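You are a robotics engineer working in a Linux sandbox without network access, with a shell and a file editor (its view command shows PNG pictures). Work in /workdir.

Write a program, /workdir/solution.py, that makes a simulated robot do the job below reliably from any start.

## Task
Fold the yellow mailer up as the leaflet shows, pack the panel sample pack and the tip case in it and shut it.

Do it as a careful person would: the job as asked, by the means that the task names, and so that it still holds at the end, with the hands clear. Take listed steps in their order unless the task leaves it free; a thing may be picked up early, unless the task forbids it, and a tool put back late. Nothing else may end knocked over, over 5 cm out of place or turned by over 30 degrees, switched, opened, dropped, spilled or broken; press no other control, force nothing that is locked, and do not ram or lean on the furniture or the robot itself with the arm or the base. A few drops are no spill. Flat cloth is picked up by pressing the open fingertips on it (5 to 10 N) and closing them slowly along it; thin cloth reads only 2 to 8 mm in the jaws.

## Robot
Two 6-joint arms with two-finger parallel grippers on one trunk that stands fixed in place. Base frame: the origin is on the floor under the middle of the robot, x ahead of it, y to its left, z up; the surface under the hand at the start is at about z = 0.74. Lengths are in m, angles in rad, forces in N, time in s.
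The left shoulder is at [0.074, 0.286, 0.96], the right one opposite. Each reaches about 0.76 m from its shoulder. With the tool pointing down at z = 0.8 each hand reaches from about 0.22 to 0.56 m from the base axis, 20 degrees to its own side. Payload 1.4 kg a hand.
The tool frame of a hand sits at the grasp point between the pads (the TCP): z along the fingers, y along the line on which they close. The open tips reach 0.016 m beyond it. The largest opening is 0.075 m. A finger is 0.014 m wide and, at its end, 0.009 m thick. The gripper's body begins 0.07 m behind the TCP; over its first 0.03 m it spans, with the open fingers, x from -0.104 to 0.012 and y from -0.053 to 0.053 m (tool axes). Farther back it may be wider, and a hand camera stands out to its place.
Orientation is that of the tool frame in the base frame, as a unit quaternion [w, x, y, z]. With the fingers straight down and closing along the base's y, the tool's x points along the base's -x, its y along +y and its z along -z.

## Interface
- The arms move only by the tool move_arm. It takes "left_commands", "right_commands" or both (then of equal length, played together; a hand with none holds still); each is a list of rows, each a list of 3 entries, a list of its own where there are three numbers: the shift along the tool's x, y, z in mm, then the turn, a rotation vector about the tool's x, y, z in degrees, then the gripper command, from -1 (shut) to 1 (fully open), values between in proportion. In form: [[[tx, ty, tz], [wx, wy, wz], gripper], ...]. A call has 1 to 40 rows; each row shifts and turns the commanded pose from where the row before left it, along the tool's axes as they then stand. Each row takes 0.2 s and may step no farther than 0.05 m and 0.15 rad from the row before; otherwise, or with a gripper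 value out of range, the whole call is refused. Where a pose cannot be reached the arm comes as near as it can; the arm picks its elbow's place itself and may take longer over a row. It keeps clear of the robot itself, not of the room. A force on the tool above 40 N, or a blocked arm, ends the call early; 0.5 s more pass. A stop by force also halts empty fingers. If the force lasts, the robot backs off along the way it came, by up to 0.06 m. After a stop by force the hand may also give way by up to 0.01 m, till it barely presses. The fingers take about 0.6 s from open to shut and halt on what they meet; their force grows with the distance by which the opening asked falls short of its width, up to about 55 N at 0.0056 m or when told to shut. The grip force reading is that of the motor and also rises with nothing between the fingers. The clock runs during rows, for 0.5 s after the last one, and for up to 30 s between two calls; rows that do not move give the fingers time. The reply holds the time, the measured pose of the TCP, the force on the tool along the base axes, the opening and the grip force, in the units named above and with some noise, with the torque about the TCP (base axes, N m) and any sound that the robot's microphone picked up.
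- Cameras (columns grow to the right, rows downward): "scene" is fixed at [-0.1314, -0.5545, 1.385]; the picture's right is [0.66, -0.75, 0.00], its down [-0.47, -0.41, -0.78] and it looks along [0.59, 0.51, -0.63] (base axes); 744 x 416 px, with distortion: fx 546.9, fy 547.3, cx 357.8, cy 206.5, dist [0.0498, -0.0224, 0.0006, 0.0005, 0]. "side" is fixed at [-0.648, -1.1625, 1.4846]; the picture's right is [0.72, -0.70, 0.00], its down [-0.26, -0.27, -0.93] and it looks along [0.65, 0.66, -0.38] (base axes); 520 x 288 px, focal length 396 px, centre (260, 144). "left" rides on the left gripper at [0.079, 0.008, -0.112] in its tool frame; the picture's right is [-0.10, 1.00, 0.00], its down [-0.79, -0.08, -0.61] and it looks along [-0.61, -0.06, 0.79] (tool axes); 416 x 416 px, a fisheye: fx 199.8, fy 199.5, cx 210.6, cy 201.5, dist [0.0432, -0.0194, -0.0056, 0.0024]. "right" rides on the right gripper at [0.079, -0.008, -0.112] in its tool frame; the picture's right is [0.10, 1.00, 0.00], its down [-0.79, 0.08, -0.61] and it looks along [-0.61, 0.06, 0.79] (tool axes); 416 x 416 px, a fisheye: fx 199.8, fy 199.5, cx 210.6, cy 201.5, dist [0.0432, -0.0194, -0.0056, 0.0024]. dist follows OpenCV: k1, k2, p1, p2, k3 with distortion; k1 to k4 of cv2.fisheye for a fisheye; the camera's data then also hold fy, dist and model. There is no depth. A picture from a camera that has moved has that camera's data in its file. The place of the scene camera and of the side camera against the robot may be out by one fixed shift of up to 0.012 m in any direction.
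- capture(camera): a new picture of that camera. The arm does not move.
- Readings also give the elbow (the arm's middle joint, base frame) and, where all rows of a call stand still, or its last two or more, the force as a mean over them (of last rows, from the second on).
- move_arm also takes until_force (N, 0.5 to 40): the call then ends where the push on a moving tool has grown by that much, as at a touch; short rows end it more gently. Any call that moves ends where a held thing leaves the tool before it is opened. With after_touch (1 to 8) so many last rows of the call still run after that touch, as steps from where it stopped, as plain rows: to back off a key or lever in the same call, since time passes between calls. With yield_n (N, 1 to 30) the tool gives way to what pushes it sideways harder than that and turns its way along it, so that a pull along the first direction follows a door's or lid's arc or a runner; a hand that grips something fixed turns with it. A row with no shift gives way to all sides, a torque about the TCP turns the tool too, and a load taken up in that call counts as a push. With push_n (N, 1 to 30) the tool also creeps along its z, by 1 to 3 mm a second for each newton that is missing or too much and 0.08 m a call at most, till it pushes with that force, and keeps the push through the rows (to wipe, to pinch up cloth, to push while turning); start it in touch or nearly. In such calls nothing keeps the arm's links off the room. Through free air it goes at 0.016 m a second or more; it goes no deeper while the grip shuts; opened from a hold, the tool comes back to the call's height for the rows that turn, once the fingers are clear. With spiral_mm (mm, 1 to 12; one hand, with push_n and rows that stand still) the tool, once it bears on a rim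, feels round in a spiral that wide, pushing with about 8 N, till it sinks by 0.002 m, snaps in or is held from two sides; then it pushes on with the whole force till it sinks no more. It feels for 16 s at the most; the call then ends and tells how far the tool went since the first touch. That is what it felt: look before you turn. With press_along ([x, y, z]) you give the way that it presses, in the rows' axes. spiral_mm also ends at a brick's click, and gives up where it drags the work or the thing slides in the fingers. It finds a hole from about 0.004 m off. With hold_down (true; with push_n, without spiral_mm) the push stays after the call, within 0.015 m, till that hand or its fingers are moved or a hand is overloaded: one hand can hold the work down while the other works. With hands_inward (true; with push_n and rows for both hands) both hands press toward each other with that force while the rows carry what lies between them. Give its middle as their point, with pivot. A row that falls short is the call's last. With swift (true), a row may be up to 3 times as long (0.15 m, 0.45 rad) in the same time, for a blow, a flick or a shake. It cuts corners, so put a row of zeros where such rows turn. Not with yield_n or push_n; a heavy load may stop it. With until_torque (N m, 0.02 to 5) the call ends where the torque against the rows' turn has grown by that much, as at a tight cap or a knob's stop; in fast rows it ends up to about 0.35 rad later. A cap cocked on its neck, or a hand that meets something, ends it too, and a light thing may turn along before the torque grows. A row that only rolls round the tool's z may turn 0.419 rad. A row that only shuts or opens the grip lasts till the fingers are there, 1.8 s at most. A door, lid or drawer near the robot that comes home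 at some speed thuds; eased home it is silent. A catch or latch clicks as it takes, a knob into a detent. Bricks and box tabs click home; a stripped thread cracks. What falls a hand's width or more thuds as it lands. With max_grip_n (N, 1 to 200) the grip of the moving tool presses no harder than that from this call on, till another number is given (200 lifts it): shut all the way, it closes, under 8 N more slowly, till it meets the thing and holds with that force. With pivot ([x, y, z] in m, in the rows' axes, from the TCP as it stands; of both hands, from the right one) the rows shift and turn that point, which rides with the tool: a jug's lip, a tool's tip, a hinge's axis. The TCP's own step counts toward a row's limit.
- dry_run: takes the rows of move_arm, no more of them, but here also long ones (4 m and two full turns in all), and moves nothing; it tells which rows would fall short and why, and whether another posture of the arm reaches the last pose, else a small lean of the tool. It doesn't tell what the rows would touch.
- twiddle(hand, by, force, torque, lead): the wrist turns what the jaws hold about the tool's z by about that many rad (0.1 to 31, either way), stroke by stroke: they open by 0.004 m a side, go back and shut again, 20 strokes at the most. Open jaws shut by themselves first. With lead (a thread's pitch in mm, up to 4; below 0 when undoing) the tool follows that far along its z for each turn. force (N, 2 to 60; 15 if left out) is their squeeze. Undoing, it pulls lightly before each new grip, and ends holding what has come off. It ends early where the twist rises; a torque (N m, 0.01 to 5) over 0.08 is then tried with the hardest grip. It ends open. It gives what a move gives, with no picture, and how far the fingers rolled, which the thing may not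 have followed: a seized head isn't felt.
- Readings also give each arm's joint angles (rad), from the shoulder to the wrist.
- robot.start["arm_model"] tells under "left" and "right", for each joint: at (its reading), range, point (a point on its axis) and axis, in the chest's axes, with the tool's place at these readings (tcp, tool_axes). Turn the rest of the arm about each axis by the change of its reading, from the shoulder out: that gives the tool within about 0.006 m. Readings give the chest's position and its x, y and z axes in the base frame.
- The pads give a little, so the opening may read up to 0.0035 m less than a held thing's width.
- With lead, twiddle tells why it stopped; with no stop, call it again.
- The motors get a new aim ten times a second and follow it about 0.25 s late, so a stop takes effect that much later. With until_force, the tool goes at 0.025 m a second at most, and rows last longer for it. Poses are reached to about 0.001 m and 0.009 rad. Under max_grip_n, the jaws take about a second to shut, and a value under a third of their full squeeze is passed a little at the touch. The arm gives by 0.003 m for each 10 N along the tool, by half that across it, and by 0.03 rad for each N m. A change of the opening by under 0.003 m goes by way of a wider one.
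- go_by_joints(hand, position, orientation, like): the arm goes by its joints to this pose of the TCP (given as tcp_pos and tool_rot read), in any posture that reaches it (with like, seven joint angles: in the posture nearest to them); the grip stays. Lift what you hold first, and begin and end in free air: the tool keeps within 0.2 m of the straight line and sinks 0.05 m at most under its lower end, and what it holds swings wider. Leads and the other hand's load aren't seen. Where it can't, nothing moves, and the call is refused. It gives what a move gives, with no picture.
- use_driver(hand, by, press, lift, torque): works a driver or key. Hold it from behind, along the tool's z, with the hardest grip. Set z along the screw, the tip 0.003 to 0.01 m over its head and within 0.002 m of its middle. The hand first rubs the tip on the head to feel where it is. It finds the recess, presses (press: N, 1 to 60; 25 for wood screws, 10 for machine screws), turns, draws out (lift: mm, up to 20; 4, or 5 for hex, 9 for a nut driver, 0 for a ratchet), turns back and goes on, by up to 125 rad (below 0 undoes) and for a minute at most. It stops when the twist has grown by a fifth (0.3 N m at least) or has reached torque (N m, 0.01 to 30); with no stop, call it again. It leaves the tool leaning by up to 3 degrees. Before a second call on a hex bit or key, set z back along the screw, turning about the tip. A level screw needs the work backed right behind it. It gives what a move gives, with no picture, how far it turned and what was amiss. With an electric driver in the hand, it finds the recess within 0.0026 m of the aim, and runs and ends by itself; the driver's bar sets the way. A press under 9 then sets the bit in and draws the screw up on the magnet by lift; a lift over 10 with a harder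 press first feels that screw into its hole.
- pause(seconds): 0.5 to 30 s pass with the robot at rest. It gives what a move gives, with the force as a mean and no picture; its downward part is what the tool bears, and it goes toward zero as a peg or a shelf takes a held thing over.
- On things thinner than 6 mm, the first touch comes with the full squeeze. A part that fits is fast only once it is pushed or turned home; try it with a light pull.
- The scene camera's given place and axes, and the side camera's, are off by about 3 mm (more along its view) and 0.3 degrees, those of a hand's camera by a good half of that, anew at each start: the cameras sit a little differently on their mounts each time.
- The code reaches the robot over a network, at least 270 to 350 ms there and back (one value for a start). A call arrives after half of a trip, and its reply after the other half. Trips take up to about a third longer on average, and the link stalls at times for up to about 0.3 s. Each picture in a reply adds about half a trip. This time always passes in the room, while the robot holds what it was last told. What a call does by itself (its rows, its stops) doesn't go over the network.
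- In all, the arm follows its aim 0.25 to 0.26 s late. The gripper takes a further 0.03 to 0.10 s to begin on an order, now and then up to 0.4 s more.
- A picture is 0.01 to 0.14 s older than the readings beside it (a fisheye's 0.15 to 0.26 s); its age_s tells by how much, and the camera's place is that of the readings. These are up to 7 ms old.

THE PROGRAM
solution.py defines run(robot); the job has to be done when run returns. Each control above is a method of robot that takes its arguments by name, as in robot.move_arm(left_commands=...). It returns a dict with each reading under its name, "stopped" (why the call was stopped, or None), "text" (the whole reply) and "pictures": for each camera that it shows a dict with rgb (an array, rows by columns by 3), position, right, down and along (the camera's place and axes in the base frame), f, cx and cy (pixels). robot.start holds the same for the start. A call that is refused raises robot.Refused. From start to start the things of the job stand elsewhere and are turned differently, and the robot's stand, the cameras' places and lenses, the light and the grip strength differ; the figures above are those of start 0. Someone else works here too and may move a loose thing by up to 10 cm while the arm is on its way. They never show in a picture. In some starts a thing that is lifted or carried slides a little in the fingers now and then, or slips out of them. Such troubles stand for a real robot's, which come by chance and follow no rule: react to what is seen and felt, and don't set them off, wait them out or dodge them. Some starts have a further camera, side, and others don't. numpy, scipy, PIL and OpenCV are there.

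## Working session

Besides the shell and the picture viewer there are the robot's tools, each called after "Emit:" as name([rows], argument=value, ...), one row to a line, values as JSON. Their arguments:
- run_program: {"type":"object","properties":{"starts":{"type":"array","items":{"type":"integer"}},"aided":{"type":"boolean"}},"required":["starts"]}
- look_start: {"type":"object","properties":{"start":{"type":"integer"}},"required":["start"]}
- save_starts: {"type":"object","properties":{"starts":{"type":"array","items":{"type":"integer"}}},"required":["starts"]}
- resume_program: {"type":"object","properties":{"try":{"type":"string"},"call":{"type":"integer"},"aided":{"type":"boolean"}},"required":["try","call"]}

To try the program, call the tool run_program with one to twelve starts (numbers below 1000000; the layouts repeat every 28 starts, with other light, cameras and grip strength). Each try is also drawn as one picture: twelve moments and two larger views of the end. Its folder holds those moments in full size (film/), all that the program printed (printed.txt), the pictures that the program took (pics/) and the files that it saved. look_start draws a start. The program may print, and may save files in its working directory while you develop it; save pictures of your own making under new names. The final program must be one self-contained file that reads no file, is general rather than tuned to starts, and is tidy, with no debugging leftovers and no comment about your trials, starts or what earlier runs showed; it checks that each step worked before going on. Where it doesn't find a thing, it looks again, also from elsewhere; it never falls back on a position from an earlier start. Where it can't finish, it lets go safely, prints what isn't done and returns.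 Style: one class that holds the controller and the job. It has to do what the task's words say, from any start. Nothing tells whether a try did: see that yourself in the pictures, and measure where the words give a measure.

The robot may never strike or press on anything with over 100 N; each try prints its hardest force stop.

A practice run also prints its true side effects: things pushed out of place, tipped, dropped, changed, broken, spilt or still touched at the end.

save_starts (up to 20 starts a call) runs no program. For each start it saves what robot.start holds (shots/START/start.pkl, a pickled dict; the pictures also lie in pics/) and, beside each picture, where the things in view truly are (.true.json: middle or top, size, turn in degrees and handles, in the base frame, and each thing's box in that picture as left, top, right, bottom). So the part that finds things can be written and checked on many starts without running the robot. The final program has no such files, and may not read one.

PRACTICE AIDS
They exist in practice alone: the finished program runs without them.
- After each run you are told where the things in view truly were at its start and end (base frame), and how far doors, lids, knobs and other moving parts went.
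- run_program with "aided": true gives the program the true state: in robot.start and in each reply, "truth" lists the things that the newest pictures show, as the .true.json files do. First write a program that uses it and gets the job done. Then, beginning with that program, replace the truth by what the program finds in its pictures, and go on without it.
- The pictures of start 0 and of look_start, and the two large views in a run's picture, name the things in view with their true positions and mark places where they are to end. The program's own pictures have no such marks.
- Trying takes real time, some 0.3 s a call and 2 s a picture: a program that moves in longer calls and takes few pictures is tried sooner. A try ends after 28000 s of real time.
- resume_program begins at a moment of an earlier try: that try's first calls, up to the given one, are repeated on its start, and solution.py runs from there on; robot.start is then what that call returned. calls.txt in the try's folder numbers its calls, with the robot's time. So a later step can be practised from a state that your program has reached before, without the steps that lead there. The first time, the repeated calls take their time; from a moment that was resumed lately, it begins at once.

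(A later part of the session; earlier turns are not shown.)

Emit:
run_program(starts=[56,57,58,61,62,64,65,66,77,80,81,59])

```text
start 56: the program ran to its end; ended at 1850 s after 719 calls; force stops 2, the hardest at 40 N; side effects: none; picture: runs/095_start56/film.png
truly, at the start (base frame, m): yellow mailer middle [0.332, -0.103, 0.741], turned 138.0 degrees; panel sample pack middle [0.489, 0.055, 0.749], turned 30.0 degrees; yellow mailer inside top [0.329, -0.106, 0.743], turned 138.0 degrees; tip case middle [0.597, -0.129, 0.748], turned 121.0 degrees; yellow mailer left back ear middle [0.358, -0.236, 0.741], turned to 0.0 degrees (shut 90.0, open 0.0); yellow mailer left lid wing middle [0.294, -0.292, 0.741], turned to 0.0 degrees (shut 90.0, open 0.0); yellow mailer back wall middle [0.276, -0.165, 0.741], turned to -0.0 degrees (shut 90.0, open 0.0); yellow mailer right front ear middle [0.307, 0.031, 0.741], turned to -0.0 degrees (shut 90.0, open 0.0); yellow mailer lid middle [0.221, -0.226, 0.741], turned to -0.0 degrees (shut 90.0, open 0.0); yellow mailer right inner wall middle [0.196, 0.02, 0.741], turned to -0.0 degrees (shut 90.0, open 0.0); yellow mailer right wall top middle [0.22, -0.002, 0.741], turned to -0.0 degrees (shut 90.0, open 0.0); yellow mailer left outer wall middle [0.42, -0.182, 0.741], turned to -0.0 degrees (shut 90.0, open 0.0); yellow mailer right outer wall middle [0.245, -0.024, 0.741], turned to -0.0 degrees (shut 90.0, open 0.0); yellow mailer left wall top middle [0.444, -0.204, 0.741], turned to 0.0 degrees (shut 90.0, open 0.0); yellow mailer left inner wall middle [0.468, -0.225, 0.741], turned to 0.0 degrees (shut 90.0, open 0.0); yellow mailer tuck flap middle [0.169, -0.284, 0.741],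 turned to -0.0 degrees (shut 90.0, open 0.0)
truly, at the end (base frame, m): yellow mailer middle [0.406, -0.173, 0.741], turned -87.0 degrees; panel sample pack middle [0.392, -0.179, 0.752], turned 94.0 degrees; yellow mailer inside top [0.41, -0.173, 0.743], turned -87.0 degrees; tip case middle [0.441, -0.176, 0.751], turned -88.0 degrees; yellow mailer right wall top middle [0.411, -0.258, 0.801], turned to 86.8 degrees (shut 90.0, open 0.0); driver card middle [0.191, -0.424, 0.76], turned -130.0 degrees; yellow mailer right front ear middle [0.378, -0.26, 0.772], turned to 89.4 degrees (shut 90.0, open 0.0); brake nut middle [0.117, -0.371, 0.747], turned -135.0 degrees; yellow mailer right outer wall middle [0.411, -0.262, 0.771], turned to 89.5 degrees (shut 90.0, open 0.0); yellow mailer right inner wall middle [0.411, -0.254, 0.772], turned to 92.5 degrees (shut 90.0, open 0.0); yellow mailer right lid wing middle [0.416, -0.247, 0.777], turned to 98.3 degrees (shut 90.0, open 0.0); yellow mailer front wall middle [0.35, -0.176, 0.771], turned to 84.3 degrees (shut 90.0, open 0.0); wire spool middle [0.124, -0.477, 0.757], turned -135.0 degrees; yellow mailer tuck flap middle [0.357, -0.176, 0.77], turned to 83.3 degrees (shut 90.0, open 0.0); yellow mailer lid middle [0.411, -0.173, 0.798], turned to 95.6 degrees (shut 90.0, open 0.0); yellow mailer right back ear middle [0.443, -0.256, 0.771], turned to 89.4 degrees (shut 90.0, open 0.0)
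truly, parts that move: yellow mailer left back ear turns from 90 (shut) to 0 (open) degrees: 0 at the start, 0 to 0 on the way, 0 at the end; yellow mailer left lid wing turns from 90 (shut) to 0 (open) degrees: 0 at the start, 0 to 0 on the way, 0 at the end; yellow mailer back wall turns from 90 (shut) to 0 (open) degrees: -0 at the start, -0 to -0 on the way, -0 at the end; yellow mailer right front ear turns from 90 (shut) to 0 (open) degrees: -0 at the start, -0 to -0 on the way, 0 at the end; yellow mailer lid turns from 90 (shut) to 0 (open) degrees: -0 at the start, -0 to -0 on the way, -0 at the end; yellow mailer right inner wall turns from 90 (shut) to 0 (open) degrees: -0 at the start, -0 to -0 on the way, -0 at the end; yellow mailer right wall top turns from 90 (shut) to 0 (open) degrees: -0 at the start, -0 to -0 on the way, -0 at the end; yellow mailer left outer wall turns from 90 (shut) to 0 (open) degrees: -0 at the start, -0 to -0 on the way, 0 at the end
While folding the back wall: the tip case has moved.
While folding the left back ear: the left arm fell short.
While folding the left back ear: the left arm fell short.
While folding the left back ear: the left arm fell short.
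While folding the left back ear: the left arm fell short.
While folding the left back ear: the left arm fell short.
The mailer is folded, packed and shut.

start 57: the program ran to its end; ended at 1978 s after 839 calls; force stops 0; side effects: none; picture: runs/095_start57/film.png
truly, at the start (base frame, m): yellow mailer middle [0.287, -0.122, 0.741], turned -132.0 degrees; panel sample pack middle [0.623, -0.005, 0.749], turned -141.0 degrees; yellow mailer inside top [0.29, -0.125, 0.743], turned -132.0 degrees; tip case middle [0.505, -0.025, 0.748], turned 100.0 degrees; yellow mailer right lid wing middle [0.344, -0.307, 0.741], turned to 0.0 degrees (shut 90.0, open 0.0); yellow mailer lid middle [0.41, -0.234, 0.741], turned to -0.0 degrees (shut 90.0, open 0.0); yellow mailer left front ear middle [0.299, 0.013, 0.741], turned to -0.0 degrees (shut 90.0, open 0.0); yellow mailer right back ear middle [0.275, -0.258, 0.741], turned to 0.0 degrees (shut 90.0, open 0.0); yellow mailer back wall middle [0.349, -0.179, 0.741], turned to -0.0 degrees (shut 90.0, open 0.0); yellow mailer tuck flap middle [0.468, -0.286, 0.741], turned to -0.0 degrees (shut 90.0, open 0.0); yellow mailer left inner wall middle [0.41, 0.013, 0.741], turned to 0.0 degrees (shut 90.0, open 0.0); yellow mailer left wall top middle [0.388, -0.011, 0.741], turned to 0.0 degrees (shut 90.0, open 0.0); yellow mailer left outer wall middle [0.366, -0.035, 0.741], turned to -0.0 degrees (shut 90.0, open 0.0); yellow mailer left lid wing middle [0.476, -0.161, 0.741], turned to 0.0 degrees (shut 90.0, open 0.0); yellow mailer right outer wall middle [0.208, -0.21, 0.741], turned to -0.0 degrees (shut 90.0, open 0.0); yellow mailer right wall top middle [0.186, -0.234, 0.741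], turned to 0.0 degrees (shut 90.0, open 0.0)
truly, at the end (base frame, m): yellow mailer middle [0.632, -0.153, 0.741], turned -138.0 degrees; panel sample pack middle [0.606, -0.141, 0.752], turned -137.0 degrees; yellow mailer inside top [0.635, -0.156, 0.743], turned -138.0 degrees; tip case middle [0.639, -0.174, 0.751], turned -138.0 degrees; driver card middle [0.191, -0.424, 0.76], turned -130.0 degrees; wire spool middle [0.124, -0.477, 0.757], turned -135.0 degrees; yellow mailer right wall top middle [0.569, -0.21, 0.801], turned to 85.0 degrees (shut 90.0, open 0.0); yellow mailer right lid wing middle [0.575, -0.2, 0.814], turned to 97.6 degrees (shut 90.0, open 0.0); yellow mailer right outer wall middle [0.566, -0.212, 0.771], turned to 89.6 degrees (shut 90.0, open 0.0)
truly, parts that move: yellow mailer right lid wing turns from 90 (shut) to 0 (open) degrees: 0 at the start, 0 to 0 on the way, 0 at the end; yellow mailer lid turns from 90 (shut) to 0 (open) degrees: -0 at the start, -0 to -0 on the way, -0 at the end; yellow mailer left front ear turns from 90 (shut) to 0 (open) degrees: -0 at the start, -0 to 0.2 on the way, 0.2 at the end; yellow mailer right back ear turns from 90 (shut) to 0 (open) degrees: 0 at the start, 0 to 0 on the way, 0 at the end; yellow mailer back wall turns from 90 (shut) to 0 (open) degrees: -0 at the start, -0 to -0 on the way, -0 at the end; yellow mailer tuck flap turns from 90 (shut) to 0 (open) degrees: -0 at the start, -0 to -0 on the way, -0 at the end; yellow mailer left inner wall turns from 90 (shut) to 0 (open) degrees: 0 at the start, 0 to 0 on the way, 0 at the end; yellow mailer left wall top turns from 90 (shut) to 0 (open) degrees: 0 at the start, 0 to 0 on the way, 0 at the end
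While folding the back wall: the left hand missed the upright front.
While packing the tip case: the tip case is not in the right hand.
Not done: shutting the lid

start 58: the program ran to its end; ended at 1492 s after 609 calls; force stops 0; side effects: none; picture: runs/095_start58/film.png
truly, at the start (base frame, m): yellow mailer middle [0.264, -0.273, 0.741], turned -97.0 degrees; panel sample pack middle [0.328, -0.032, 0.749], turned 83.0 degrees; yellow mailer inside top [0.268, -0.274, 0.743], turned -97.0 degrees; tip case middle [0.451, -0.114, 0.748], turned 148.0 degrees; yellow mailer left inner wall middle [0.285, -0.091, 0.741], turned to 0.0 degrees (shut 90.0, open 0.0); yellow mailer left wall top middle [0.281, -0.123, 0.741], turned to 0.0 degrees (shut 90.0, open 0.0); yellow mailer left outer wall middle [0.278, -0.156, 0.741], turned to 0.0 degrees (shut 90.0, open 0.0); yellow mailer left front ear middle [0.195, -0.156, 0.741], turned to -0.0 degrees (shut 90.0, open 0.0); yellow mailer right outer wall middle [0.251, -0.391, 0.741], turned to -0.0 degrees (shut 90.0, open 0.0); yellow mailer left back ear middle [0.358, -0.175, 0.741], turned to 0.0 degrees (shut 90.0, open 0.0); yellow mailer right wall top middle [0.247, -0.423, 0.741], turned to 0.0 degrees (shut 90.0, open 0.0); yellow mailer right back ear middle [0.333, -0.391, 0.741], turned to 0.0 degrees (shut 90.0, open 0.0); yellow mailer right front ear middle [0.17, -0.372, 0.741], turned to -0.0 degrees (shut 90.0, open 0.0); yellow mailer back wall middle [0.347, -0.283, 0.741], turned to -0.0 degrees (shut 90.0, open 0.0); yellow mailer front wall middle [0.181, -0.264, 0.741], turned to 0.0 degrees (shut 90.0, open 0.0); yellow mailer right inner wall middle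 [0.243, -0.455, 0.741], turned to 0.0 degrees (shut 90.0, open 0.0)
truly, at the end (base frame, m): yellow mailer middle [0.426, -0.208, 0.741], turned -93.0 degrees; panel sample pack middle [0.411, -0.209, 0.752], turned 89.0 degrees; yellow mailer inside top [0.43, -0.208, 0.743], turned -93.0 degrees; tip case middle [0.463, -0.211, 0.751], turned -92.0 degrees; yellow mailer right wall top middle [0.421, -0.293, 0.801], turned to 88.5 degrees (shut 90.0, open 0.0); yellow mailer right front ear middle [0.389, -0.291, 0.771], turned to 89.4 degrees (shut 90.0, open 0.0); yellow mailer right outer wall middle [0.421, -0.296, 0.771], turned to 89.5 degrees (shut 90.0, open 0.0); yellow mailer right inner wall middle [0.421, -0.289, 0.772], turned to 90.8 degrees (shut 90.0, open 0.0); yellow mailer right lid wing middle [0.427, -0.282, 0.777], turned to 97.9 degrees (shut 90.0, open 0.0); yellow mailer front wall middle [0.37, -0.205, 0.771], turned to 85.9 degrees (shut 90.0, open 0.0); yellow mailer tuck flap middle [0.377, -0.205, 0.77], turned to 83.0 degrees (shut 90.0, open 0.0); yellow mailer lid middle [0.431, -0.208, 0.798], turned to 95.9 degrees (shut 90.0, open 0.0); yellow mailer right back ear middle [0.453, -0.295, 0.771], turned to 89.4 degrees (shut 90.0, open 0.0); driver card middle [0.156, -0.53, 0.76], turned -130.0 degrees; brake nut middle [0.081, -0.477, 0.747], turned -135.0 degrees; yellow mailer left wall top middle [0.43, -0.123, 0.801], turned to 89.2 degrees (shut 90.0, open 0.0)
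truly, parts that move: yellow mailer left inner wall turns from 90 (shut) to 0 (open) degrees: 0 at the start, 0 to 0 on the way, 0 at the end; yellow mailer left wall top turns from 90 (shut) to 0 (open) degrees: 0 at the start, 0 to 0 on the way, 0 at the end; yellow mailer left outer wall turns from 90 (shut) to 0 (open) degrees: 0 at the start, 0 to 0 on the way, 0 at the end; yellow mailer left front ear turns from 90 (shut) to 0 (open) degrees: -0 at the start, -0 to -0 on the way, -0 at the end; yellow mailer right outer wall turns from 90 (shut) to 0 (open) degrees: -0 at the start, -0 to -0 on the way, -0 at the end; yellow mailer left back ear turns from 90 (shut) to 0 (open) degrees: 0 at the start, 0 to 0 on the way, 0 at the end; yellow mailer right wall top turns from 90 (shut) to 0 (open) degrees: 0 at the start, 0 to 0 on the way, 0 at the end; yellow mailer right back ear turns from 90 (shut) to 0 (open) degrees: 0 at the start, 0 to 0 on the way, 0 at the end
While folding the back wall: the tip case has moved.
While packing the sample pack: stopped in row 5 (right hand): the held thing left the tool.
The mailer is folded, packed and shut.

start 61: the program ran to its end; ended at 1463 s after 586 calls; force stops 2, the hardest at 43 N; side effects: none; picture: runs/095_start61/film.png
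truly, at the start (base frame, m): yellow mailer middle [0.462, -0.11, 0.741], turned -165.0 degrees; panel sample pack middle [0.52, 0.07, 0.749], turned 154.0 degrees; yellow mailer inside top [0.463, -0.114, 0.743], turned -165.0 degrees; tip case middle [0.578, 0.113, 0.748], turned 145.0 degrees; yellow mailer right wall top middle [0.317, -0.15, 0.741], turned to 0.0 degrees (shut 90.0, open 0.0); yellow mailer right outer wall middle [0.348, -0.141, 0.741], turned to -0.0 degrees (shut 90.0, open 0.0); yellow mailer right inner wall middle [0.286, -0.159, 0.741], turned to 0.0 degrees (shut 90.0, open 0.0); yellow mailer right front ear middle [0.335, -0.06, 0.741], turned to -0.0 degrees (shut 90.0, open 0.0); yellow mailer right back ear middle [0.379, -0.218, 0.741], turned to 0.0 degrees (shut 90.0, open 0.0); yellow mailer front wall middle [0.44, -0.03, 0.741], turned to 0.0 degrees (shut 90.0, open 0.0); yellow mailer back wall middle [0.484, -0.191, 0.741], turned to -0.0 degrees (shut 90.0, open 0.0); yellow mailer right lid wing middle [0.411, -0.296, 0.741], turned to 0.0 degrees (shut 90.0, open 0.0); yellow mailer lid middle [0.506, -0.269, 0.741], turned to -0.0 degrees (shut 90.0, open 0.0); yellow mailer left front ear middle [0.545, -0.002, 0.741], turned to -0.0 degrees (shut 90.0, open 0.0); yellow mailer left outer wall middle [0.576, -0.078, 0.741], turned to -0.0 degrees (shut 90.0, open 0.0); yellow mailer left back ear middle [0.589, -0.16, 0.741], turned to 0.0 degrees (shut 90.0, open 0.0)
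truly, at the end (base frame, m): yellow mailer middle [0.42, -0.153, 0.741], turned -80.0 degrees; panel sample pack middle [0.406, -0.157, 0.752], turned 99.0 degrees; yellow mailer inside top [0.424, -0.153, 0.743], turned -80.0 degrees; tip case middle [0.457, -0.153, 0.751], turned -80.0 degrees; driver card middle [0.226, -0.46, 0.76], turned -130.0 degrees; brake nut middle [0.152, -0.407, 0.747], turned -135.0 degrees; yellow mailer right wall top middle [0.435, -0.237, 0.8], turned to 90.6 degrees (shut 90.0, open 0.0); yellow mailer right front ear middle [0.403, -0.243, 0.771], turned to 89.4 degrees (shut 90.0, open 0.0); wire spool middle [0.159, -0.513, 0.757], turned -135.0 degrees; brake disc middle [0.057, -0.361, 0.744], turned -135.0 degrees; yellow mailer right outer wall middle [0.435, -0.241, 0.771], turned to 89.5 degrees (shut 90.0, open 0.0); yellow mailer front wall middle [0.365, -0.163, 0.771], turned to 85.9 degrees (shut 90.0, open 0.0); pressure washer middle [0.081, -0.449, 0.744], turned -135.0 degrees; yellow mailer right lid wing middle [0.437, -0.225, 0.777], turned to 98.1 degrees (shut 90.0, open 0.0); yellow mailer right inner wall middle [0.434, -0.233, 0.771], turned to 88.7 degrees (shut 90.0, open 0.0); yellow mailer tuck flap middle [0.371, -0.162, 0.77], turned to 84.7 degrees (shut 90.0, open 0.0)
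truly, parts that move: yellow mailer right wall top turns from 90 (shut) to 0 (open) degrees: 0 at the start, 0 to 0 on the way, 0 at the end; yellow mailer right outer wall turns from 90 (shut) to 0 (open) degrees: -0 at the start, -0 to 0.2 on the way, 0.2 at the end; yellow mailer right inner wall turns from 90 (shut) to 0 (open) degrees: 0 at the start, 0 to 0 on the way, 0 at the end; yellow mailer right front ear turns from 90 (shut) to 0 (open) degrees: -0 at the start, -0 to -0 on the way, 0 at the end; yellow mailer right back ear turns from 90 (shut) to 0 (open) degrees: 0 at the start, 0 to 0 on the way, 0 at the end; yellow mailer front wall turns from 90 (shut) to 0 (open) degrees: 0 at the start, 0 to 0.1 on the way, 0.1 at the end; yellow mailer back wall turns from 90 (shut) to 0 (open) degrees: -0 at the start, -0 to -0 on the way, -0 at the end; yellow mailer right lid wing turns from 90 (shut) to 0 (open) degrees: 0 at the start, 0 to 0 on the way, 0 at the end
While folding the back wall: the right hand missed the front.
While packing the tip case: stopped in row 1 (left hand): the force on the tool passed its limit at 40 N (the readings are from after the stop).
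While packing the tip case: stopped in row 1 (left hand): the force on the tool passed its limit at 43 N (the readings are from after the stop).
While packing the tip case: the tip case has moved.
While packing the sample pack: stopped in row 5 (left hand): the held thing left the tool.
The mailer is folded, packed and shut.

start 62: the program ran to its end; ended at 1397 s after 600 calls; force stops 1, the hardest at 40 N; side effects: none; picture: runs/095_start62/film.png
truly, at the start (base frame, m): yellow mailer middle [0.323, -0.022, 0.741], turned -117.0 degrees; panel sample pack middle [0.322, 0.189, 0.749], turned 59.0 degrees; yellow mailer inside top [0.327, -0.024, 0.743], turned -117.0 degrees; tip case middle [0.482, 0.252, 0.748], turned -38.0 degrees; yellow mailer front wall middle [0.249, 0.016, 0.741], turned to 0.0 degrees (shut 90.0, open 0.0); yellow mailer right front ear middle [0.2, -0.081, 0.741], turned to -0.0 degrees (shut 90.0, open 0.0); yellow mailer right outer wall middle [0.269, -0.127, 0.741], turned to -0.0 degrees (shut 90.0, open 0.0); yellow mailer left inner wall middle [0.407, 0.141, 0.741], turned to 0.0 degrees (shut 90.0, open 0.0); yellow mailer right wall top middle [0.254, -0.156, 0.741], turned to 0.0 degrees (shut 90.0, open 0.0); yellow mailer left wall top middle [0.392, 0.112, 0.741], turned to 0.0 degrees (shut 90.0, open 0.0); yellow mailer back wall middle [0.397, -0.06, 0.741], turned to -0.0 degrees (shut 90.0, open 0.0); yellow mailer left front ear middle [0.3, 0.112, 0.741], turned to -0.0 degrees (shut 90.0, open 0.0); yellow mailer right back ear middle [0.346, -0.156, 0.741], turned to 0.0 degrees (shut 90.0, open 0.0); yellow mailer right inner wall middle [0.239, -0.185, 0.741], turned to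 0.0 degrees (shut 90.0, open 0.0); yellow mailer left outer wall middle [0.377, 0.083, 0.741], turned to -0.0 degrees (shut 90.0, open 0.0); yellow mailer left back ear middle [0.446, 0.037, 0.741], turned to 0.0 degrees (shut 90.0, open 0.0)
truly, at the end (base frame, m): yellow mailer middle [0.421, -0.032, 0.741], turned -89.0 degrees; panel sample pack middle [0.407, -0.039, 0.752], turned 91.0 degrees; yellow mailer inside top [0.425, -0.032, 0.743], turned -89.0 degrees; tip case middle [0.46, -0.036, 0.751], turned -90.0 degrees; feed gear middle [0.23, -0.38, 0.744], turned -90.0 degrees; brake disc middle [0.245, -0.315, 0.744], turned -90.0 degrees; feed gear middle [0.23, -0.44, 0.744], turned -90.0 degrees; pressure washer middle [0.325, -0.36, 0.744], turned -90.0 degrees; brake nut middle [0.345, -0.28, 0.747], turned -90.0 degrees; feed roller middle [0.23, -0.5, 0.745], turned -90.0 degrees; wire spool middle [0.425, -0.35, 0.757], turned -90.0 degrees; driver card middle [0.435, -0.265, 0.76], turned -85.0 degrees; feed roller middle [0.23, -0.56, 0.745], turned -90.0 degrees; yellow mailer right wall top middle [0.422, -0.117, 0.801], turned to 90.1 degrees (shut 90.0, open 0.0); yellow mailer right front ear middle [0.389, -0.118, 0.772], turned to 89.4 degrees (shut 90.0, open 0.0); yellow mailer right outer wall middle [0.422, -0.121, 0.771], turned to 89.5 degrees (shut 90.0, open 0.0)
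truly, parts that move: yellow mailer front wall turns from 90 (shut) to 0 (open) degrees: 0 at the start, 0 to 46.7 on the way, 46.7 at the end; yellow mailer right front ear turns from 90 (shut) to 0 (open) degrees: -0 at the start, -0 to -0 on the way, 0 at the end; yellow mailer right outer wall turns from 90 (shut) to 0 (open) degrees: -0 at the start, -0 to -0 on the way, 0 at the end; yellow mailer left inner wall turns from 90 (shut) to 0 (open) degrees: 0 at the start, 0 to 0 on the way, 0 at the end; yellow mailer right wall top turns from 90 (shut) to 0 (open) degrees: 0 at the start, 0 to 0 on the way, 0 at the end; yellow mailer left wall top turns from 90 (shut) to 0 (open) degrees: 0 at the start, 0 to 0 on the way, 0 at the end; yellow mailer back wall turns from 90 (shut) to 0 (open) degrees: -0 at the start, -0 to -0 on the way, -0 at the end; yellow mailer left front ear turns from 90 (shut) to 0 (open) degrees: -0 at the start, -0 to 0.2 on the way, 0.2 at the end
While raising the front wall: stopped in row 1 (right hand): the force on the tool passed its limit at 40 N (the readings are from after the stop).
While folding the back wall: the left hand missed the front.
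While folding the tuck flap: the right arm fell short.
While folding the tuck flap: the right arm fell short.
The mailer is folded, packed and shut.

start 64: the program ran to its end; ended at 1433 s after 591 calls; force stops 2, the hardest at 40 N; side effects: none; picture: runs/095_start64/film.png
truly, at the start (base frame, m): yellow mailer middle [0.339, -0.149, 0.741], turned -176.0 degrees; panel sample pack middle [0.571, -0.202, 0.749], turned 76.0 degrees; yellow mailer inside top [0.339, -0.153, 0.743], turned -176.0 degrees; tip case middle [0.466, 0.027, 0.748], turned 135.0 degrees; yellow mailer front wall middle [0.333, -0.066, 0.741], turned to 0.0 degrees (shut 90.0, open 0.0); yellow mailer right front ear middle [0.224, -0.075, 0.741], turned to -0.0 degrees (shut 90.0, open 0.0); yellow mailer left front ear middle [0.441, -0.059, 0.741], turned to -0.0 degrees (shut 90.0, open 0.0); yellow mailer right outer wall middle [0.221, -0.157, 0.741], turned to -0.0 degrees (shut 90.0, open 0.0); yellow mailer back wall middle [0.345, -0.232, 0.741], turned to -0.0 degrees (shut 90.0, open 0.0); yellow mailer right wall top middle [0.188, -0.16, 0.741], turned to 0.0 degrees (shut 90.0, open 0.0); yellow mailer right back ear middle [0.237, -0.239, 0.741], turned to 0.0 degrees (shut 90.0, open 0.0); yellow mailer right lid wing middle [0.253, -0.321, 0.741], turned to 0.0 degrees (shut 90.0, open 0.0); yellow mailer lid middle [0.351, -0.314, 0.741], turned to -0.0 degrees (shut 90.0, open 0.0); yellow mailer right inner wall middle [0.156, -0.162, 0.741], turned to 0.0 degrees (shut 90.0, open 0.0); yellow mailer tuck flap middle [0.357, -0.392, 0.741], turned to -0.0 degrees (shut 90.0, open 0.0); yellow mailer left outer wall middle [0.457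, -0.14, 0.741], turned to 0.0 degrees (shut 90.0, open 0.0)
truly, at the end (base frame, m): yellow mailer middle [0.404, -0.244, 0.741], turned -93.0 degrees; panel sample pack middle [0.388, -0.256, 0.752], turned -92.0 degrees; yellow mailer inside top [0.408, -0.244, 0.743], turned -93.0 degrees; tip case middle [0.443, -0.244, 0.751], turned -93.0 degrees; yellow mailer right wall top middle [0.4, -0.329, 0.801], turned to 90.0 degrees (shut 90.0, open 0.0); yellow mailer right front ear middle [0.367, -0.327, 0.772], turned to 89.4 degrees (shut 90.0, open 0.0); yellow mailer front wall middle [0.348, -0.241, 0.771], turned to 84.4 degrees (shut 90.0, open 0.0); yellow mailer lid middle [0.41, -0.244, 0.798], turned to 96.3 degrees (shut 90.0, open 0.0); yellow mailer tuck flap middle [0.356, -0.241, 0.77], turned to 82.6 degrees (shut 90.0, open 0.0); yellow mailer right lid wing middle [0.407, -0.318, 0.777], turned to 98.5 degrees (shut 90.0, open 0.0); yellow mailer right outer wall middle [0.4, -0.332, 0.771], turned to 89.5 degrees (shut 90.0, open 0.0); yellow mailer left wall top middle [0.408, -0.159, 0.801], turned to 87.9 degrees (shut 90.0, open 0.0); driver card middle [0.12, -0.495, 0.76], turned -130.0 degrees; yellow mailer left front ear middle [0.375, -0.157, 0.772], turned to 89.4 degrees (shut 90.0, open 0.0); yellow mailer back wall middle [0.46, -0.246, 0.771], turned to 86.2 degrees (shut 90.0, open 0.0); yellow mailer left inner wall middle [0.408, -0.162, 0.772], turned to 91.4 degrees (shut 90.0, open 0.0)
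truly, parts that move: yellow mailer front wall turns from 90 (shut) to 0 (open) degrees: 0 at the start, 0 to 0 on the way, 0 at the end; yellow mailer right front ear turns from 90 (shut) to 0 (open) degrees: -0 at the start, -0 to -0 on the way, 0 at the end; yellow mailer left front ear turns from 90 (shut) to 0 (open) degrees: -0 at the start, -0 to 0.2 on the way, 0.2 at the end; yellow mailer right outer wall turns from 90 (shut) to 0 (open) degrees: -0 at the start, -0 to -0 on the way, -0 at the end; yellow mailer back wall turns from 90 (shut) to 0 (open) degrees: -0 at the start, -0 to -0 on the way, -0 at the end; yellow mailer right wall top turns from 90 (shut) to 0 (open) degrees: 0 at the start, 0 to 0 on the way, 0 at the end; yellow mailer right back ear turns from 90 (shut) to 0 (open) degrees: 0 at the start, 0 to 0 on the way, 0 at the end; yellow mailer right lid wing turns from 90 (shut) to 0 (open) degrees: 0 at the start, 0 to 0 on the way, 0 at the end
While raising the front wall: stopped in row 3 (right hand): the force on the tool passed its limit at 40 N (the readings are from after the stop).
While folding the back wall: the right hand missed the front.
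The mailer is folded, packed and shut.

start 65: the program ran to its end; ended at 1316 s after 544 calls; force stops 0; side effects: none; picture: runs/095_start65/film.png
truly, at the start (base frame, m): yellow mailer middle [0.316, -0.138, 0.741], turned -108.0 degrees; panel sample pack middle [0.489, 0.114, 0.749], turned -43.0 degrees; yellow mailer inside top [0.319, -0.139, 0.743], turned -108.0 degrees; tip case middle [0.663, -0.067, 0.748], turned 39.0 degrees; yellow mailer left inner wall middle [0.372, 0.037, 0.741], turned to 0.0 degrees (shut 90.0, open 0.0); yellow mailer left wall top middle [0.362, 0.006, 0.741], turned to 0.0 degrees (shut 90.0, open 0.0); yellow mailer left front ear middle [0.271, -0.009, 0.741], turned to -0.0 degrees (shut 90.0, open 0.0); yellow mailer left outer wall middle [0.352, -0.025, 0.741], turned to -0.0 degrees (shut 90.0, open 0.0); yellow mailer right outer wall middle [0.28, -0.25, 0.741], turned to -0.0 degrees (shut 90.0, open 0.0); yellow mailer right back ear middle [0.361, -0.266, 0.741], turned to 0.0 degrees (shut 90.0, open 0.0); yellow mailer right wall top middle [0.27, -0.281, 0.741], turned to 0.0 degrees (shut 90.0, open 0.0); yellow mailer right inner wall middle [0.26, -0.312, 0.741], turned to 0.0 degrees (shut 90.0, open 0.0); yellow mailer left back ear middle [0.427, -0.059, 0.741], turned to 0.0 degrees (shut 90.0, open 0.0); yellow mailer back wall middle [0.395, -0.163, 0.741], turned to -0.0 degrees (shut 90.0, open 0.0); yellow mailer right front ear middle [0.204, -0.216, 0.741], turned to -0.0 degrees (shut 90.0, open 0.0); yellow mailer right lid wing middle [0.444, -0.282, 0.741], turned to 0.0 degrees (shut 90.0, open 0.0)
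truly, at the end (base frame, m): yellow mailer middle [0.428, -0.18, 0.741], turned -83.0 degrees; panel sample pack middle [0.417, -0.185, 0.752], turned -82.0 degrees; yellow mailer inside top [0.432, -0.18, 0.743], turned -83.0 degrees; tip case middle [0.465, -0.182, 0.751], turned 97.0 degrees; driver card middle [0.191, -0.424, 0.76], turned -130.0 degrees; yellow mailer right wall top middle [0.438, -0.265, 0.8], turned to 90.7 degrees (shut 90.0, open 0.0); yellow mailer right front ear middle [0.406, -0.269, 0.771], turned to 89.4 degrees (shut 90.0, open 0.0); brake nut middle [0.117, -0.371, 0.747], turned -135.0 degrees; yellow mailer front wall middle [0.372, -0.187, 0.771], turned to 85.3 degrees (shut 90.0, open 0.0); wire spool middle [0.124, -0.477, 0.757], turned -135.0 degrees; yellow mailer right outer wall middle [0.439, -0.268, 0.771], turned to 89.5 degrees (shut 90.0, open 0.0); yellow mailer right lid wing middle [0.442, -0.253, 0.777], turned to 98.0 degrees (shut 90.0, open 0.0); yellow mailer right inner wall middle [0.438, -0.261, 0.771], turned to 88.6 degrees (shut 90.0, open 0.0); yellow mailer tuck flap middle [0.379, -0.186, 0.77], turned to 83.6 degrees (shut 90.0, open 0.0); yellow mailer lid middle [0.433, -0.18, 0.798], turned to 95.4 degrees (shut 90.0, open 0.0); yellow mailer right back ear middle [0.47, -0.261, 0.771], turned to 89.4 degrees (shut 90.0, open 0.0)
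truly, parts that move: yellow mailer left inner wall turns from 90 (shut) to 0 (open) degrees: 0 at the start, 0 to 0 on the way, 0 at the end; yellow mailer left wall top turns from 90 (shut) to 0 (open) degrees: 0 at the start, 0 to 0 on the way, 0 at the end; yellow mailer left front ear turns from 90 (shut) to 0 (open) degrees: -0 at the start, -0 to -0 on the way, 0 at the end; yellow mailer left outer wall turns from 90 (shut) to 0 (open) degrees: -0 at the start, -0 to 0.1 on the way, 0.1 at the end; yellow mailer right outer wall turns from 90 (shut) to 0 (open) degrees: -0 at the start, -0 to -0 on the way, -0 at the end; yellow mailer right back ear turns from 90 (shut) to 0 (open) degrees: 0 at the start, 0 to 0 on the way, 0 at the end; yellow mailer right wall top turns from 90 (shut) to 0 (open) degrees: 0 at the start, 0 to 0 on the way, 0 at the end; yellow mailer right inner wall turns from 90 (shut) to 0 (open) degrees: 0 at the start, 0 to 0 on the way, 0 at the end
While packing the sample pack: the sample pack is not in the left hand.
The mailer is folded, packed and shut.

start 66: the program ran to its end; ended at 1436 s after 602 calls; force stops 0; side effects: none; picture: runs/095_start66/film.png
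truly, at the start (base frame, m): yellow mailer middle [0.263, -0.205, 0.741], turned -154.0 degrees; panel sample pack middle [0.421, 0.041, 0.749], turned 19.0 degrees; yellow mailer inside top [0.265, -0.208, 0.743], turned -154.0 degrees; tip case middle [0.571, -0.113, 0.748], turned 89.0 degrees; yellow mailer back wall middle [0.3, -0.28, 0.741], turned to -0.0 degrees (shut 90.0, open 0.0); yellow mailer lid middle [0.336, -0.353, 0.741], turned to -0.0 degrees (shut 90.0, open 0.0); yellow mailer left back ear middle [0.397, -0.231, 0.741], turned to 0.0 degrees (shut 90.0, open 0.0); yellow mailer left lid wing middle [0.425, -0.31, 0.741], turned to 0.0 degrees (shut 90.0, open 0.0); yellow mailer left front ear middle [0.325, -0.083, 0.741], turned to -0.0 degrees (shut 90.0, open 0.0); yellow mailer right back ear middle [0.202, -0.326, 0.741], turned to 0.0 degrees (shut 90.0, open 0.0); yellow mailer right lid wing middle [0.248, -0.397, 0.741], turned to 0.0 degrees (shut 90.0, open 0.0); yellow mailer tuck flap middle [0.371, -0.424, 0.741], turned to -0.0 degrees (shut 90.0, open 0.0); yellow mailer left outer wall middle [0.369, -0.153, 0.741], turned to -0.0 degrees (shut 90.0, open 0.0); yellow mailer front wall middle [0.227, -0.13, 0.741], turned to 0.0 degrees (shut 90.0, open 0.0); yellow mailer right outer wall middle [0.157, -0.257, 0.741], turned to -0.0 degrees (shut 90.0, open 0.0); yellow mailer left wall top middle [0.399, -0.138, 0.741], turned to 0.0 degrees (shut 90.0, open 0.0)
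truly, at the end (base frame, m): yellow mailer middle [0.418, -0.24, 0.741], turned -100.0 degrees; panel sample pack middle [0.398, -0.247, 0.752], turned 81.0 degrees; yellow mailer inside top [0.422, -0.24, 0.743], turned -100.0 degrees; tip case middle [0.445, -0.252, 0.751], turned -97.0 degrees; yellow mailer right wall top middle [0.404, -0.324, 0.801], turned to 86.6 degrees (shut 90.0, open 0.0); yellow mailer right lid wing middle [0.407, -0.312, 0.777], turned to 99.3 degrees (shut 90.0, open 0.0); yellow mailer right outer wall middle [0.403, -0.327, 0.771], turned to 89.5 degrees (shut 90.0, open 0.0); yellow mailer right inner wall middle [0.404, -0.32, 0.772], turned to 92.7 degrees (shut 90.0, open 0.0); yellow mailer lid middle [0.419, -0.24, 0.798], turned to 91.9 degrees (shut 90.0, open 0.0); yellow mailer front wall middle [0.365, -0.231, 0.771], turned to 89.4 degrees (shut 90.0, open 0.0); yellow mailer tuck flap middle [0.368, -0.231, 0.77], turned to 87.6 degrees (shut 90.0, open 0.0); yellow mailer right back ear middle [0.433, -0.329, 0.769], turned to 89.5 degrees (shut 90.0, open 0.0); driver card middle [0.156, -0.53, 0.76], turned -130.0 degrees; brake nut middle [0.081, -0.477, 0.747], turned -135.0 degrees; yellow mailer left wall top middle [0.432, -0.156, 0.801], turned to 89.4 degrees (shut 90.0, open 0.0); yellow mailer back wall middle [0.471, -0.249, 0.771], turned to 90.6 degrees (shut 90.0, open 0.0)
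truly, parts that move: yellow mailer back wall turns from 90 (shut) to 0 (open) degrees: -0 at the start, -0 to -0 on the way, -0 at the end; yellow mailer lid turns from 90 (shut) to 0 (open) degrees: -0 at the start, -0 to -0 on the way, -0 at the end; yellow mailer left back ear turns from 90 (shut) to 0 (open) degrees: 0 at the start, 0 to 0 on the way, 0 at the end; yellow mailer left lid wing turns from 90 (shut) to 0 (open) degrees: 0 at the start, 0 to 0 on the way, 0 at the end; yellow mailer left front ear turns from 90 (shut) to 0 (open) degrees: -0 at the start, -0 to -0 on the way, 0 at the end; yellow mailer right back ear turns from 90 (shut) to 0 (open) degrees: 0 at the start, 0 to 0 on the way, 0 at the end; yellow mailer right lid wing turns from 90 (shut) to 0 (open) degrees: 0 at the start, 0 to 0 on the way, 0 at the end; yellow mailer tuck flap turns from 90 (shut) to 0 (open) degrees: -0 at the start, -0 to -0 on the way, -0 at the end
While packing the tip case: the hand does not get down to the tip case.
The mailer is folded, packed and shut.

start 77: the program ran to its end; ended at 1906 s after 869 calls; force stops 5, the hardest at 50 N; side effects: none; picture: runs/095_start77/film.png
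truly, at the start (base frame, m): yellow mailer middle [0.238, -0.217, 0.741], turned 114.0 degrees; panel sample pack middle [0.477, -0.065, 0.749], turned -57.0 degrees; yellow mailer inside top [0.234, -0.219, 0.743], turned 114.0 degrees; tip case middle [0.329, -0.004, 0.748], turned -165.0 degrees; yellow mailer right front ear middle [0.269, -0.085, 0.741], turned to -0.0 degrees (shut 90.0, open 0.0); yellow mailer left wall top middle [0.3, -0.355, 0.741], turned to 0.0 degrees (shut 90.0, open 0.0); yellow mailer left outer wall middle [0.286, -0.325, 0.741], turned to -0.0 degrees (shut 90.0, open 0.0); yellow mailer left inner wall middle [0.313, -0.385, 0.741], turned to 0.0 degrees (shut 90.0, open 0.0); yellow mailer right inner wall middle [0.164, -0.05, 0.741], turned to -0.0 degrees (shut 90.0, open 0.0); yellow mailer right wall top middle [0.177, -0.08, 0.741], turned to -0.0 degrees (shut 90.0, open 0.0); yellow mailer left front ear middle [0.357, -0.283, 0.741], turned to -0.0 degrees (shut 90.0, open 0.0); yellow mailer right outer wall middle [0.19, -0.11, 0.741], turned to -0.0 degrees (shut 90.0, open 0.0); yellow mailer left back ear middle [0.207, -0.35, 0.741], turned to 0.0 degrees (shut 90.0, open 0.0); yellow mailer front wall middle [0.314, -0.184, 0.741], turned to 0.0 degrees (shut 90.0, open 0.0); yellow mailer back wall middle [0.162, -0.252, 0.741], turned to -0.0 degrees (shut 90.0, open 0.0); leaflet middle [0.542, -0.466, 0.873], turned -140.0 degrees
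truly, at the end (base frame, m): yellow mailer middle [0.411, -0.247, 0.741], turned -92.0 degrees; panel sample pack middle [0.396, -0.249, 0.752], turned 88.0 degrees; yellow mailer inside top [0.415, -0.247, 0.743], turned -92.0 degrees; tip case middle [0.448, -0.256, 0.751], turned -92.0 degrees; yellow mailer right wall top middle [0.408, -0.332, 0.801], turned to 87.0 degrees (shut 90.0, open 0.0); yellow mailer right front ear middle [0.374, -0.331, 0.772], turned to 89.4 degrees (shut 90.0, open 0.0); yellow mailer front wall middle [0.354, -0.245, 0.771], turned to 84.1 degrees (shut 90.0, open 0.0); yellow mailer lid middle [0.415, -0.247, 0.798], turned to 94.8 degrees (shut 90.0, open 0.0); yellow mailer tuck flap middle [0.361, -0.245, 0.77], turned to 84.2 degrees (shut 90.0, open 0.0); yellow mailer right lid wing middle [0.412, -0.321, 0.777], turned to 97.8 degrees (shut 90.0, open 0.0); yellow mailer right inner wall middle [0.408, -0.328, 0.772], turned to 92.3 degrees (shut 90.0, open 0.0); yellow mailer right outer wall middle [0.408, -0.335, 0.771], turned to 89.5 degrees (shut 90.0, open 0.0); yellow mailer left wall top middle [0.414, -0.162, 0.801], turned to 87.1 degrees (shut 90.0, open 0.0); driver card middle [0.12, -0.495, 0.76], turned -130.0 degrees; yellow mailer left front ear middle [0.38, -0.161, 0.772], turned to 89.4 degrees (shut 90.0, open 0.0); yellow mailer left lid wing middle [0.418, -0.173, 0.777], turned to 97.8 degrees (shut 90.0, open 0.0)
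truly, parts that move: yellow mailer right front ear turns from 90 (shut) to 0 (open) degrees: -0 at the start, -0 to -0 on the way, -0 at the end; yellow mailer left wall top turns from 90 (shut) to 0 (open) degrees: 0 at the start, 0 to 0 on the way, -0 at the end; yellow mailer left outer wall turns from 90 (shut) to 0 (open) degrees: -0 at the start, -0 to 0.5 on the way, 0.5 at the end; yellow mailer left inner wall turns from 90 (shut) to 0 (open) degrees: 0 at the start, 0 to 0 on the way, 0 at the end; yellow mailer right inner wall turns from 90 (shut) to 0 (open) degrees: -0 at the start, -0 to -0 on the way, -0 at the end; yellow mailer right wall top turns from 90 (shut) to 0 (open) degrees: -0 at the start, -0 to -0 on the way, -0 at the end; yellow mailer left front ear turns from 90 (shut) to 0 (open) degrees: -0 at the start, -0 to -0 on the way, 0 at the end; yellow mailer right outer wall turns from 90 (shut) to 0 (open) degrees: -0 at the start, -0 to -0 on the way, 0 at the end
While raising the front wall: stopped in row 1 (right hand): the force on the tool passed its limit at 40 N (the readings are from after the stop).
While rolling the right wall: stopped in row 14 (right hand): the force on the tool passed its limit at 42 N (the readings are from after the stop).
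While rolling the right wall: stopped in row 3 (right hand): the force on the tool passed its limit at 46 N (the readings are from after the stop).
While rolling the right wall: stopped in row 4 (right hand): the force on the tool passed its limit at 44 N (the readings are from after the stop).
The mailer is folded, packed and shut.

start 80: the program ran to its end; ended at 1750 s after 694 calls; force stops 0; side effects: none; picture: runs/095_start80/film.png
truly, at the start (base frame, m): yellow mailer middle [0.398, -0.156, 0.741], turned -148.0 degrees; panel sample pack middle [0.55, 0.115, 0.749], turned 170.0 degrees; yellow mailer inside top [0.4, -0.159, 0.743], turned -148.0 degrees; tip case middle [0.737, -0.101, 0.748], turned 7.0 degrees; yellow mailer right outer wall middle [0.299, -0.219, 0.741], turned to -0.0 degrees (shut 90.0, open 0.0); yellow mailer right wall top middle [0.271, -0.236, 0.741], turned to 0.0 degrees (shut 90.0, open 0.0); yellow mailer right back ear middle [0.35, -0.283, 0.741], turned to 0.0 degrees (shut 90.0, open 0.0); yellow mailer right inner wall middle [0.243, -0.253, 0.741], turned to 0.0 degrees (shut 90.0, open 0.0); yellow mailer right front ear middle [0.263, -0.144, 0.741], turned to -0.0 degrees (shut 90.0, open 0.0); yellow mailer front wall middle [0.354, -0.085, 0.741], turned to 0.0 degrees (shut 90.0, open 0.0); yellow mailer back wall middle [0.443, -0.226, 0.741], turned to -0.0 degrees (shut 90.0, open 0.0); yellow mailer right lid wing middle [0.404, -0.349, 0.741], turned to 0.0 degrees (shut 90.0, open 0.0); yellow mailer left front ear middle [0.446, -0.028, 0.741], turned to -0.0 degrees (shut 90.0, open 0.0); brake nut middle [0.223, -0.407, 0.747], turned -135.0 degrees; yellow mailer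 lid middle [0.487, -0.295, 0.741], turned to -0.0 degrees (shut 90.0, open 0.0); driver card middle [0.297, -0.46, 0.76], turned -130.0 degrees
truly, at the end (base frame, m): yellow mailer middle [0.377, -0.128, 0.742], turned -94.0 degrees; panel sample pack middle [0.55, 0.115, 0.749], turned 170.0 degrees; yellow mailer inside top [0.381, -0.128, 0.743], turned -94.0 degrees; tip case middle [0.39, -0.482, 0.748], turned -60.0 degrees; brake nut middle [0.223, -0.407, 0.747], turned -135.0 degrees; yellow mailer right front ear middle [0.298, -0.231, 0.763], turned to -0.0 degrees (shut 90.0, open 0.0); driver card middle [0.297, -0.46, 0.76], turned -130.0 degrees; yellow mailer right inner wall middle [0.364, -0.311, 0.742], turned to -0.1 degrees (shut 90.0, open 0.0); wire spool middle [0.23, -0.513, 0.757], turned -135.0 degrees; yellow mailer right wall top middle [0.367, -0.279, 0.742], turned to -0.0 degrees (shut 90.0, open 0.0); yellow mailer right outer wall middle [0.369, -0.246, 0.742], turned to 0.1 degrees (shut 90.0, open 0.0); yellow mailer front wall middle [0.305, -0.123, 0.764], turned to 50.4 degrees (shut 90.0, open 0.0); yellow mailer right back ear middle [0.452, -0.242, 0.742], turned to 0.3 degrees (shut 90.0, open 0.0); yellow mailer back wall middle [0.461, -0.134, 0.741], turned to 0.1 degrees (shut 90.0, open 0.0); yellow mailer right lid wing middle [0.536, -0.238, 0.742], turned to 0.2 degrees (shut 90.0, open 0.0)
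truly, parts that move: yellow mailer right outer wall turns from 90 (shut) to 0 (open) degrees: -0 at the start, -0 to -0 on the way, 0 at the end; yellow mailer right wall top turns from 90 (shut) to 0 (open) degrees: 0 at the start, 0 to 0 on the way, 0 at the end; yellow mailer right back ear turns from 90 (shut) to 0 (open) degrees: 0 at the start, 0 to 0 on the way, 0 at the end; yellow mailer right inner wall turns from 90 (shut) to 0 (open) degrees: 0 at the start, 0 to 0 on the way, 0 at the end; yellow mailer right front ear turns from 90 (shut) to 0 (open) degrees: -0 at the start, -0 to -0 on the way, 0 at the end; yellow mailer front wall turns from 90 (shut) to 0 (open) degrees: 0 at the start, 0 to 0 on the way, 0 at the end; yellow mailer back wall turns from 90 (shut) to 0 (open) degrees: -0 at the start, -0 to -0 on the way, -0 at the end; yellow mailer right lid wing turns from 90 (shut) to 0 (open) degrees: 0 at the start, 0 to 0 on the way, 0 at the end
While folding the back wall: the left arm fell short.
While folding the back wall: the left arm fell short.
While folding the back wall: the left arm fell short.
While folding the back wall: the left arm fell short.
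While folding the back wall: the left arm fell short.
While folding the back wall: the left arm fell short.
While folding the back wall: the left arm fell short.
While folding the back wall: the left arm fell short.
While folding the back wall: the left arm fell short.
While folding the back wall: the left arm fell short.
While folding the back wall: the left arm fell short.
While folding the back wall: the left arm fell short.
While folding the back wall: the left arm fell short.
While folding the back wall: the left arm fell short.
Not done: folding the back wall, folding the front wall, folding the left back ear, folding the left front ear, folding the right back ear, folding the right front ear, rolling the right wall, rolling the left wall, packing the tip case, packing the sample pack, folding the right wing, folding the tuck flap, folding the left wing, shutting the lid

start 81: the program ran to its end; ended at 1443 s after 604 calls; force stops 0; side effects: none; picture: runs/095_start81/film.png
truly, at the start (base frame, m): yellow mailer middle [0.391, -0.099, 0.741], turned -131.0 degrees; panel sample pack middle [0.621, 0.09, 0.749], turned 174.0 degrees; yellow mailer inside top [0.394, -0.102, 0.743], turned -131.0 degrees; tip case middle [0.669, 0.011, 0.748], turned -128.0 degrees; yellow mailer right outer wall middle [0.313, -0.188, 0.741], turned to -0.0 degrees (shut 90.0, open 0.0); yellow mailer right wall top middle [0.291, -0.213, 0.741], turned to 0.0 degrees (shut 90.0, open 0.0); yellow mailer right back ear middle [0.381, -0.235, 0.741], turned to 0.0 degrees (shut 90.0, open 0.0); yellow mailer right inner wall middle [0.27, -0.237, 0.741], turned to 0.0 degrees (shut 90.0, open 0.0); yellow mailer right front ear middle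 [0.258, -0.127, 0.741], turned to -0.0 degrees (shut 90.0, open 0.0); yellow mailer back wall middle [0.454, -0.155, 0.741], turned to -0.0 degrees (shut 90.0, open 0.0); yellow mailer right lid wing middle [0.451, -0.283, 0.741], turned to 0.0 degrees (shut 90.0, open 0.0); yellow mailer front wall middle [0.329, -0.045, 0.741], turned to 0.0 degrees (shut 90.0, open 0.0); yellow mailer lid middle [0.515, -0.209, 0.741], turned to -0.0 degrees (shut 90.0, open 0.0); yellow mailer left front ear middle [0.401, 0.036, 0.741], turned to -0.0 degrees (shut 90.0, open 0.0); brake nut middle [0.187, -0.371, 0.747], turned -135.0 degrees; driver card middle [0.262, -0.424, 0.76], turned -130.0 degrees
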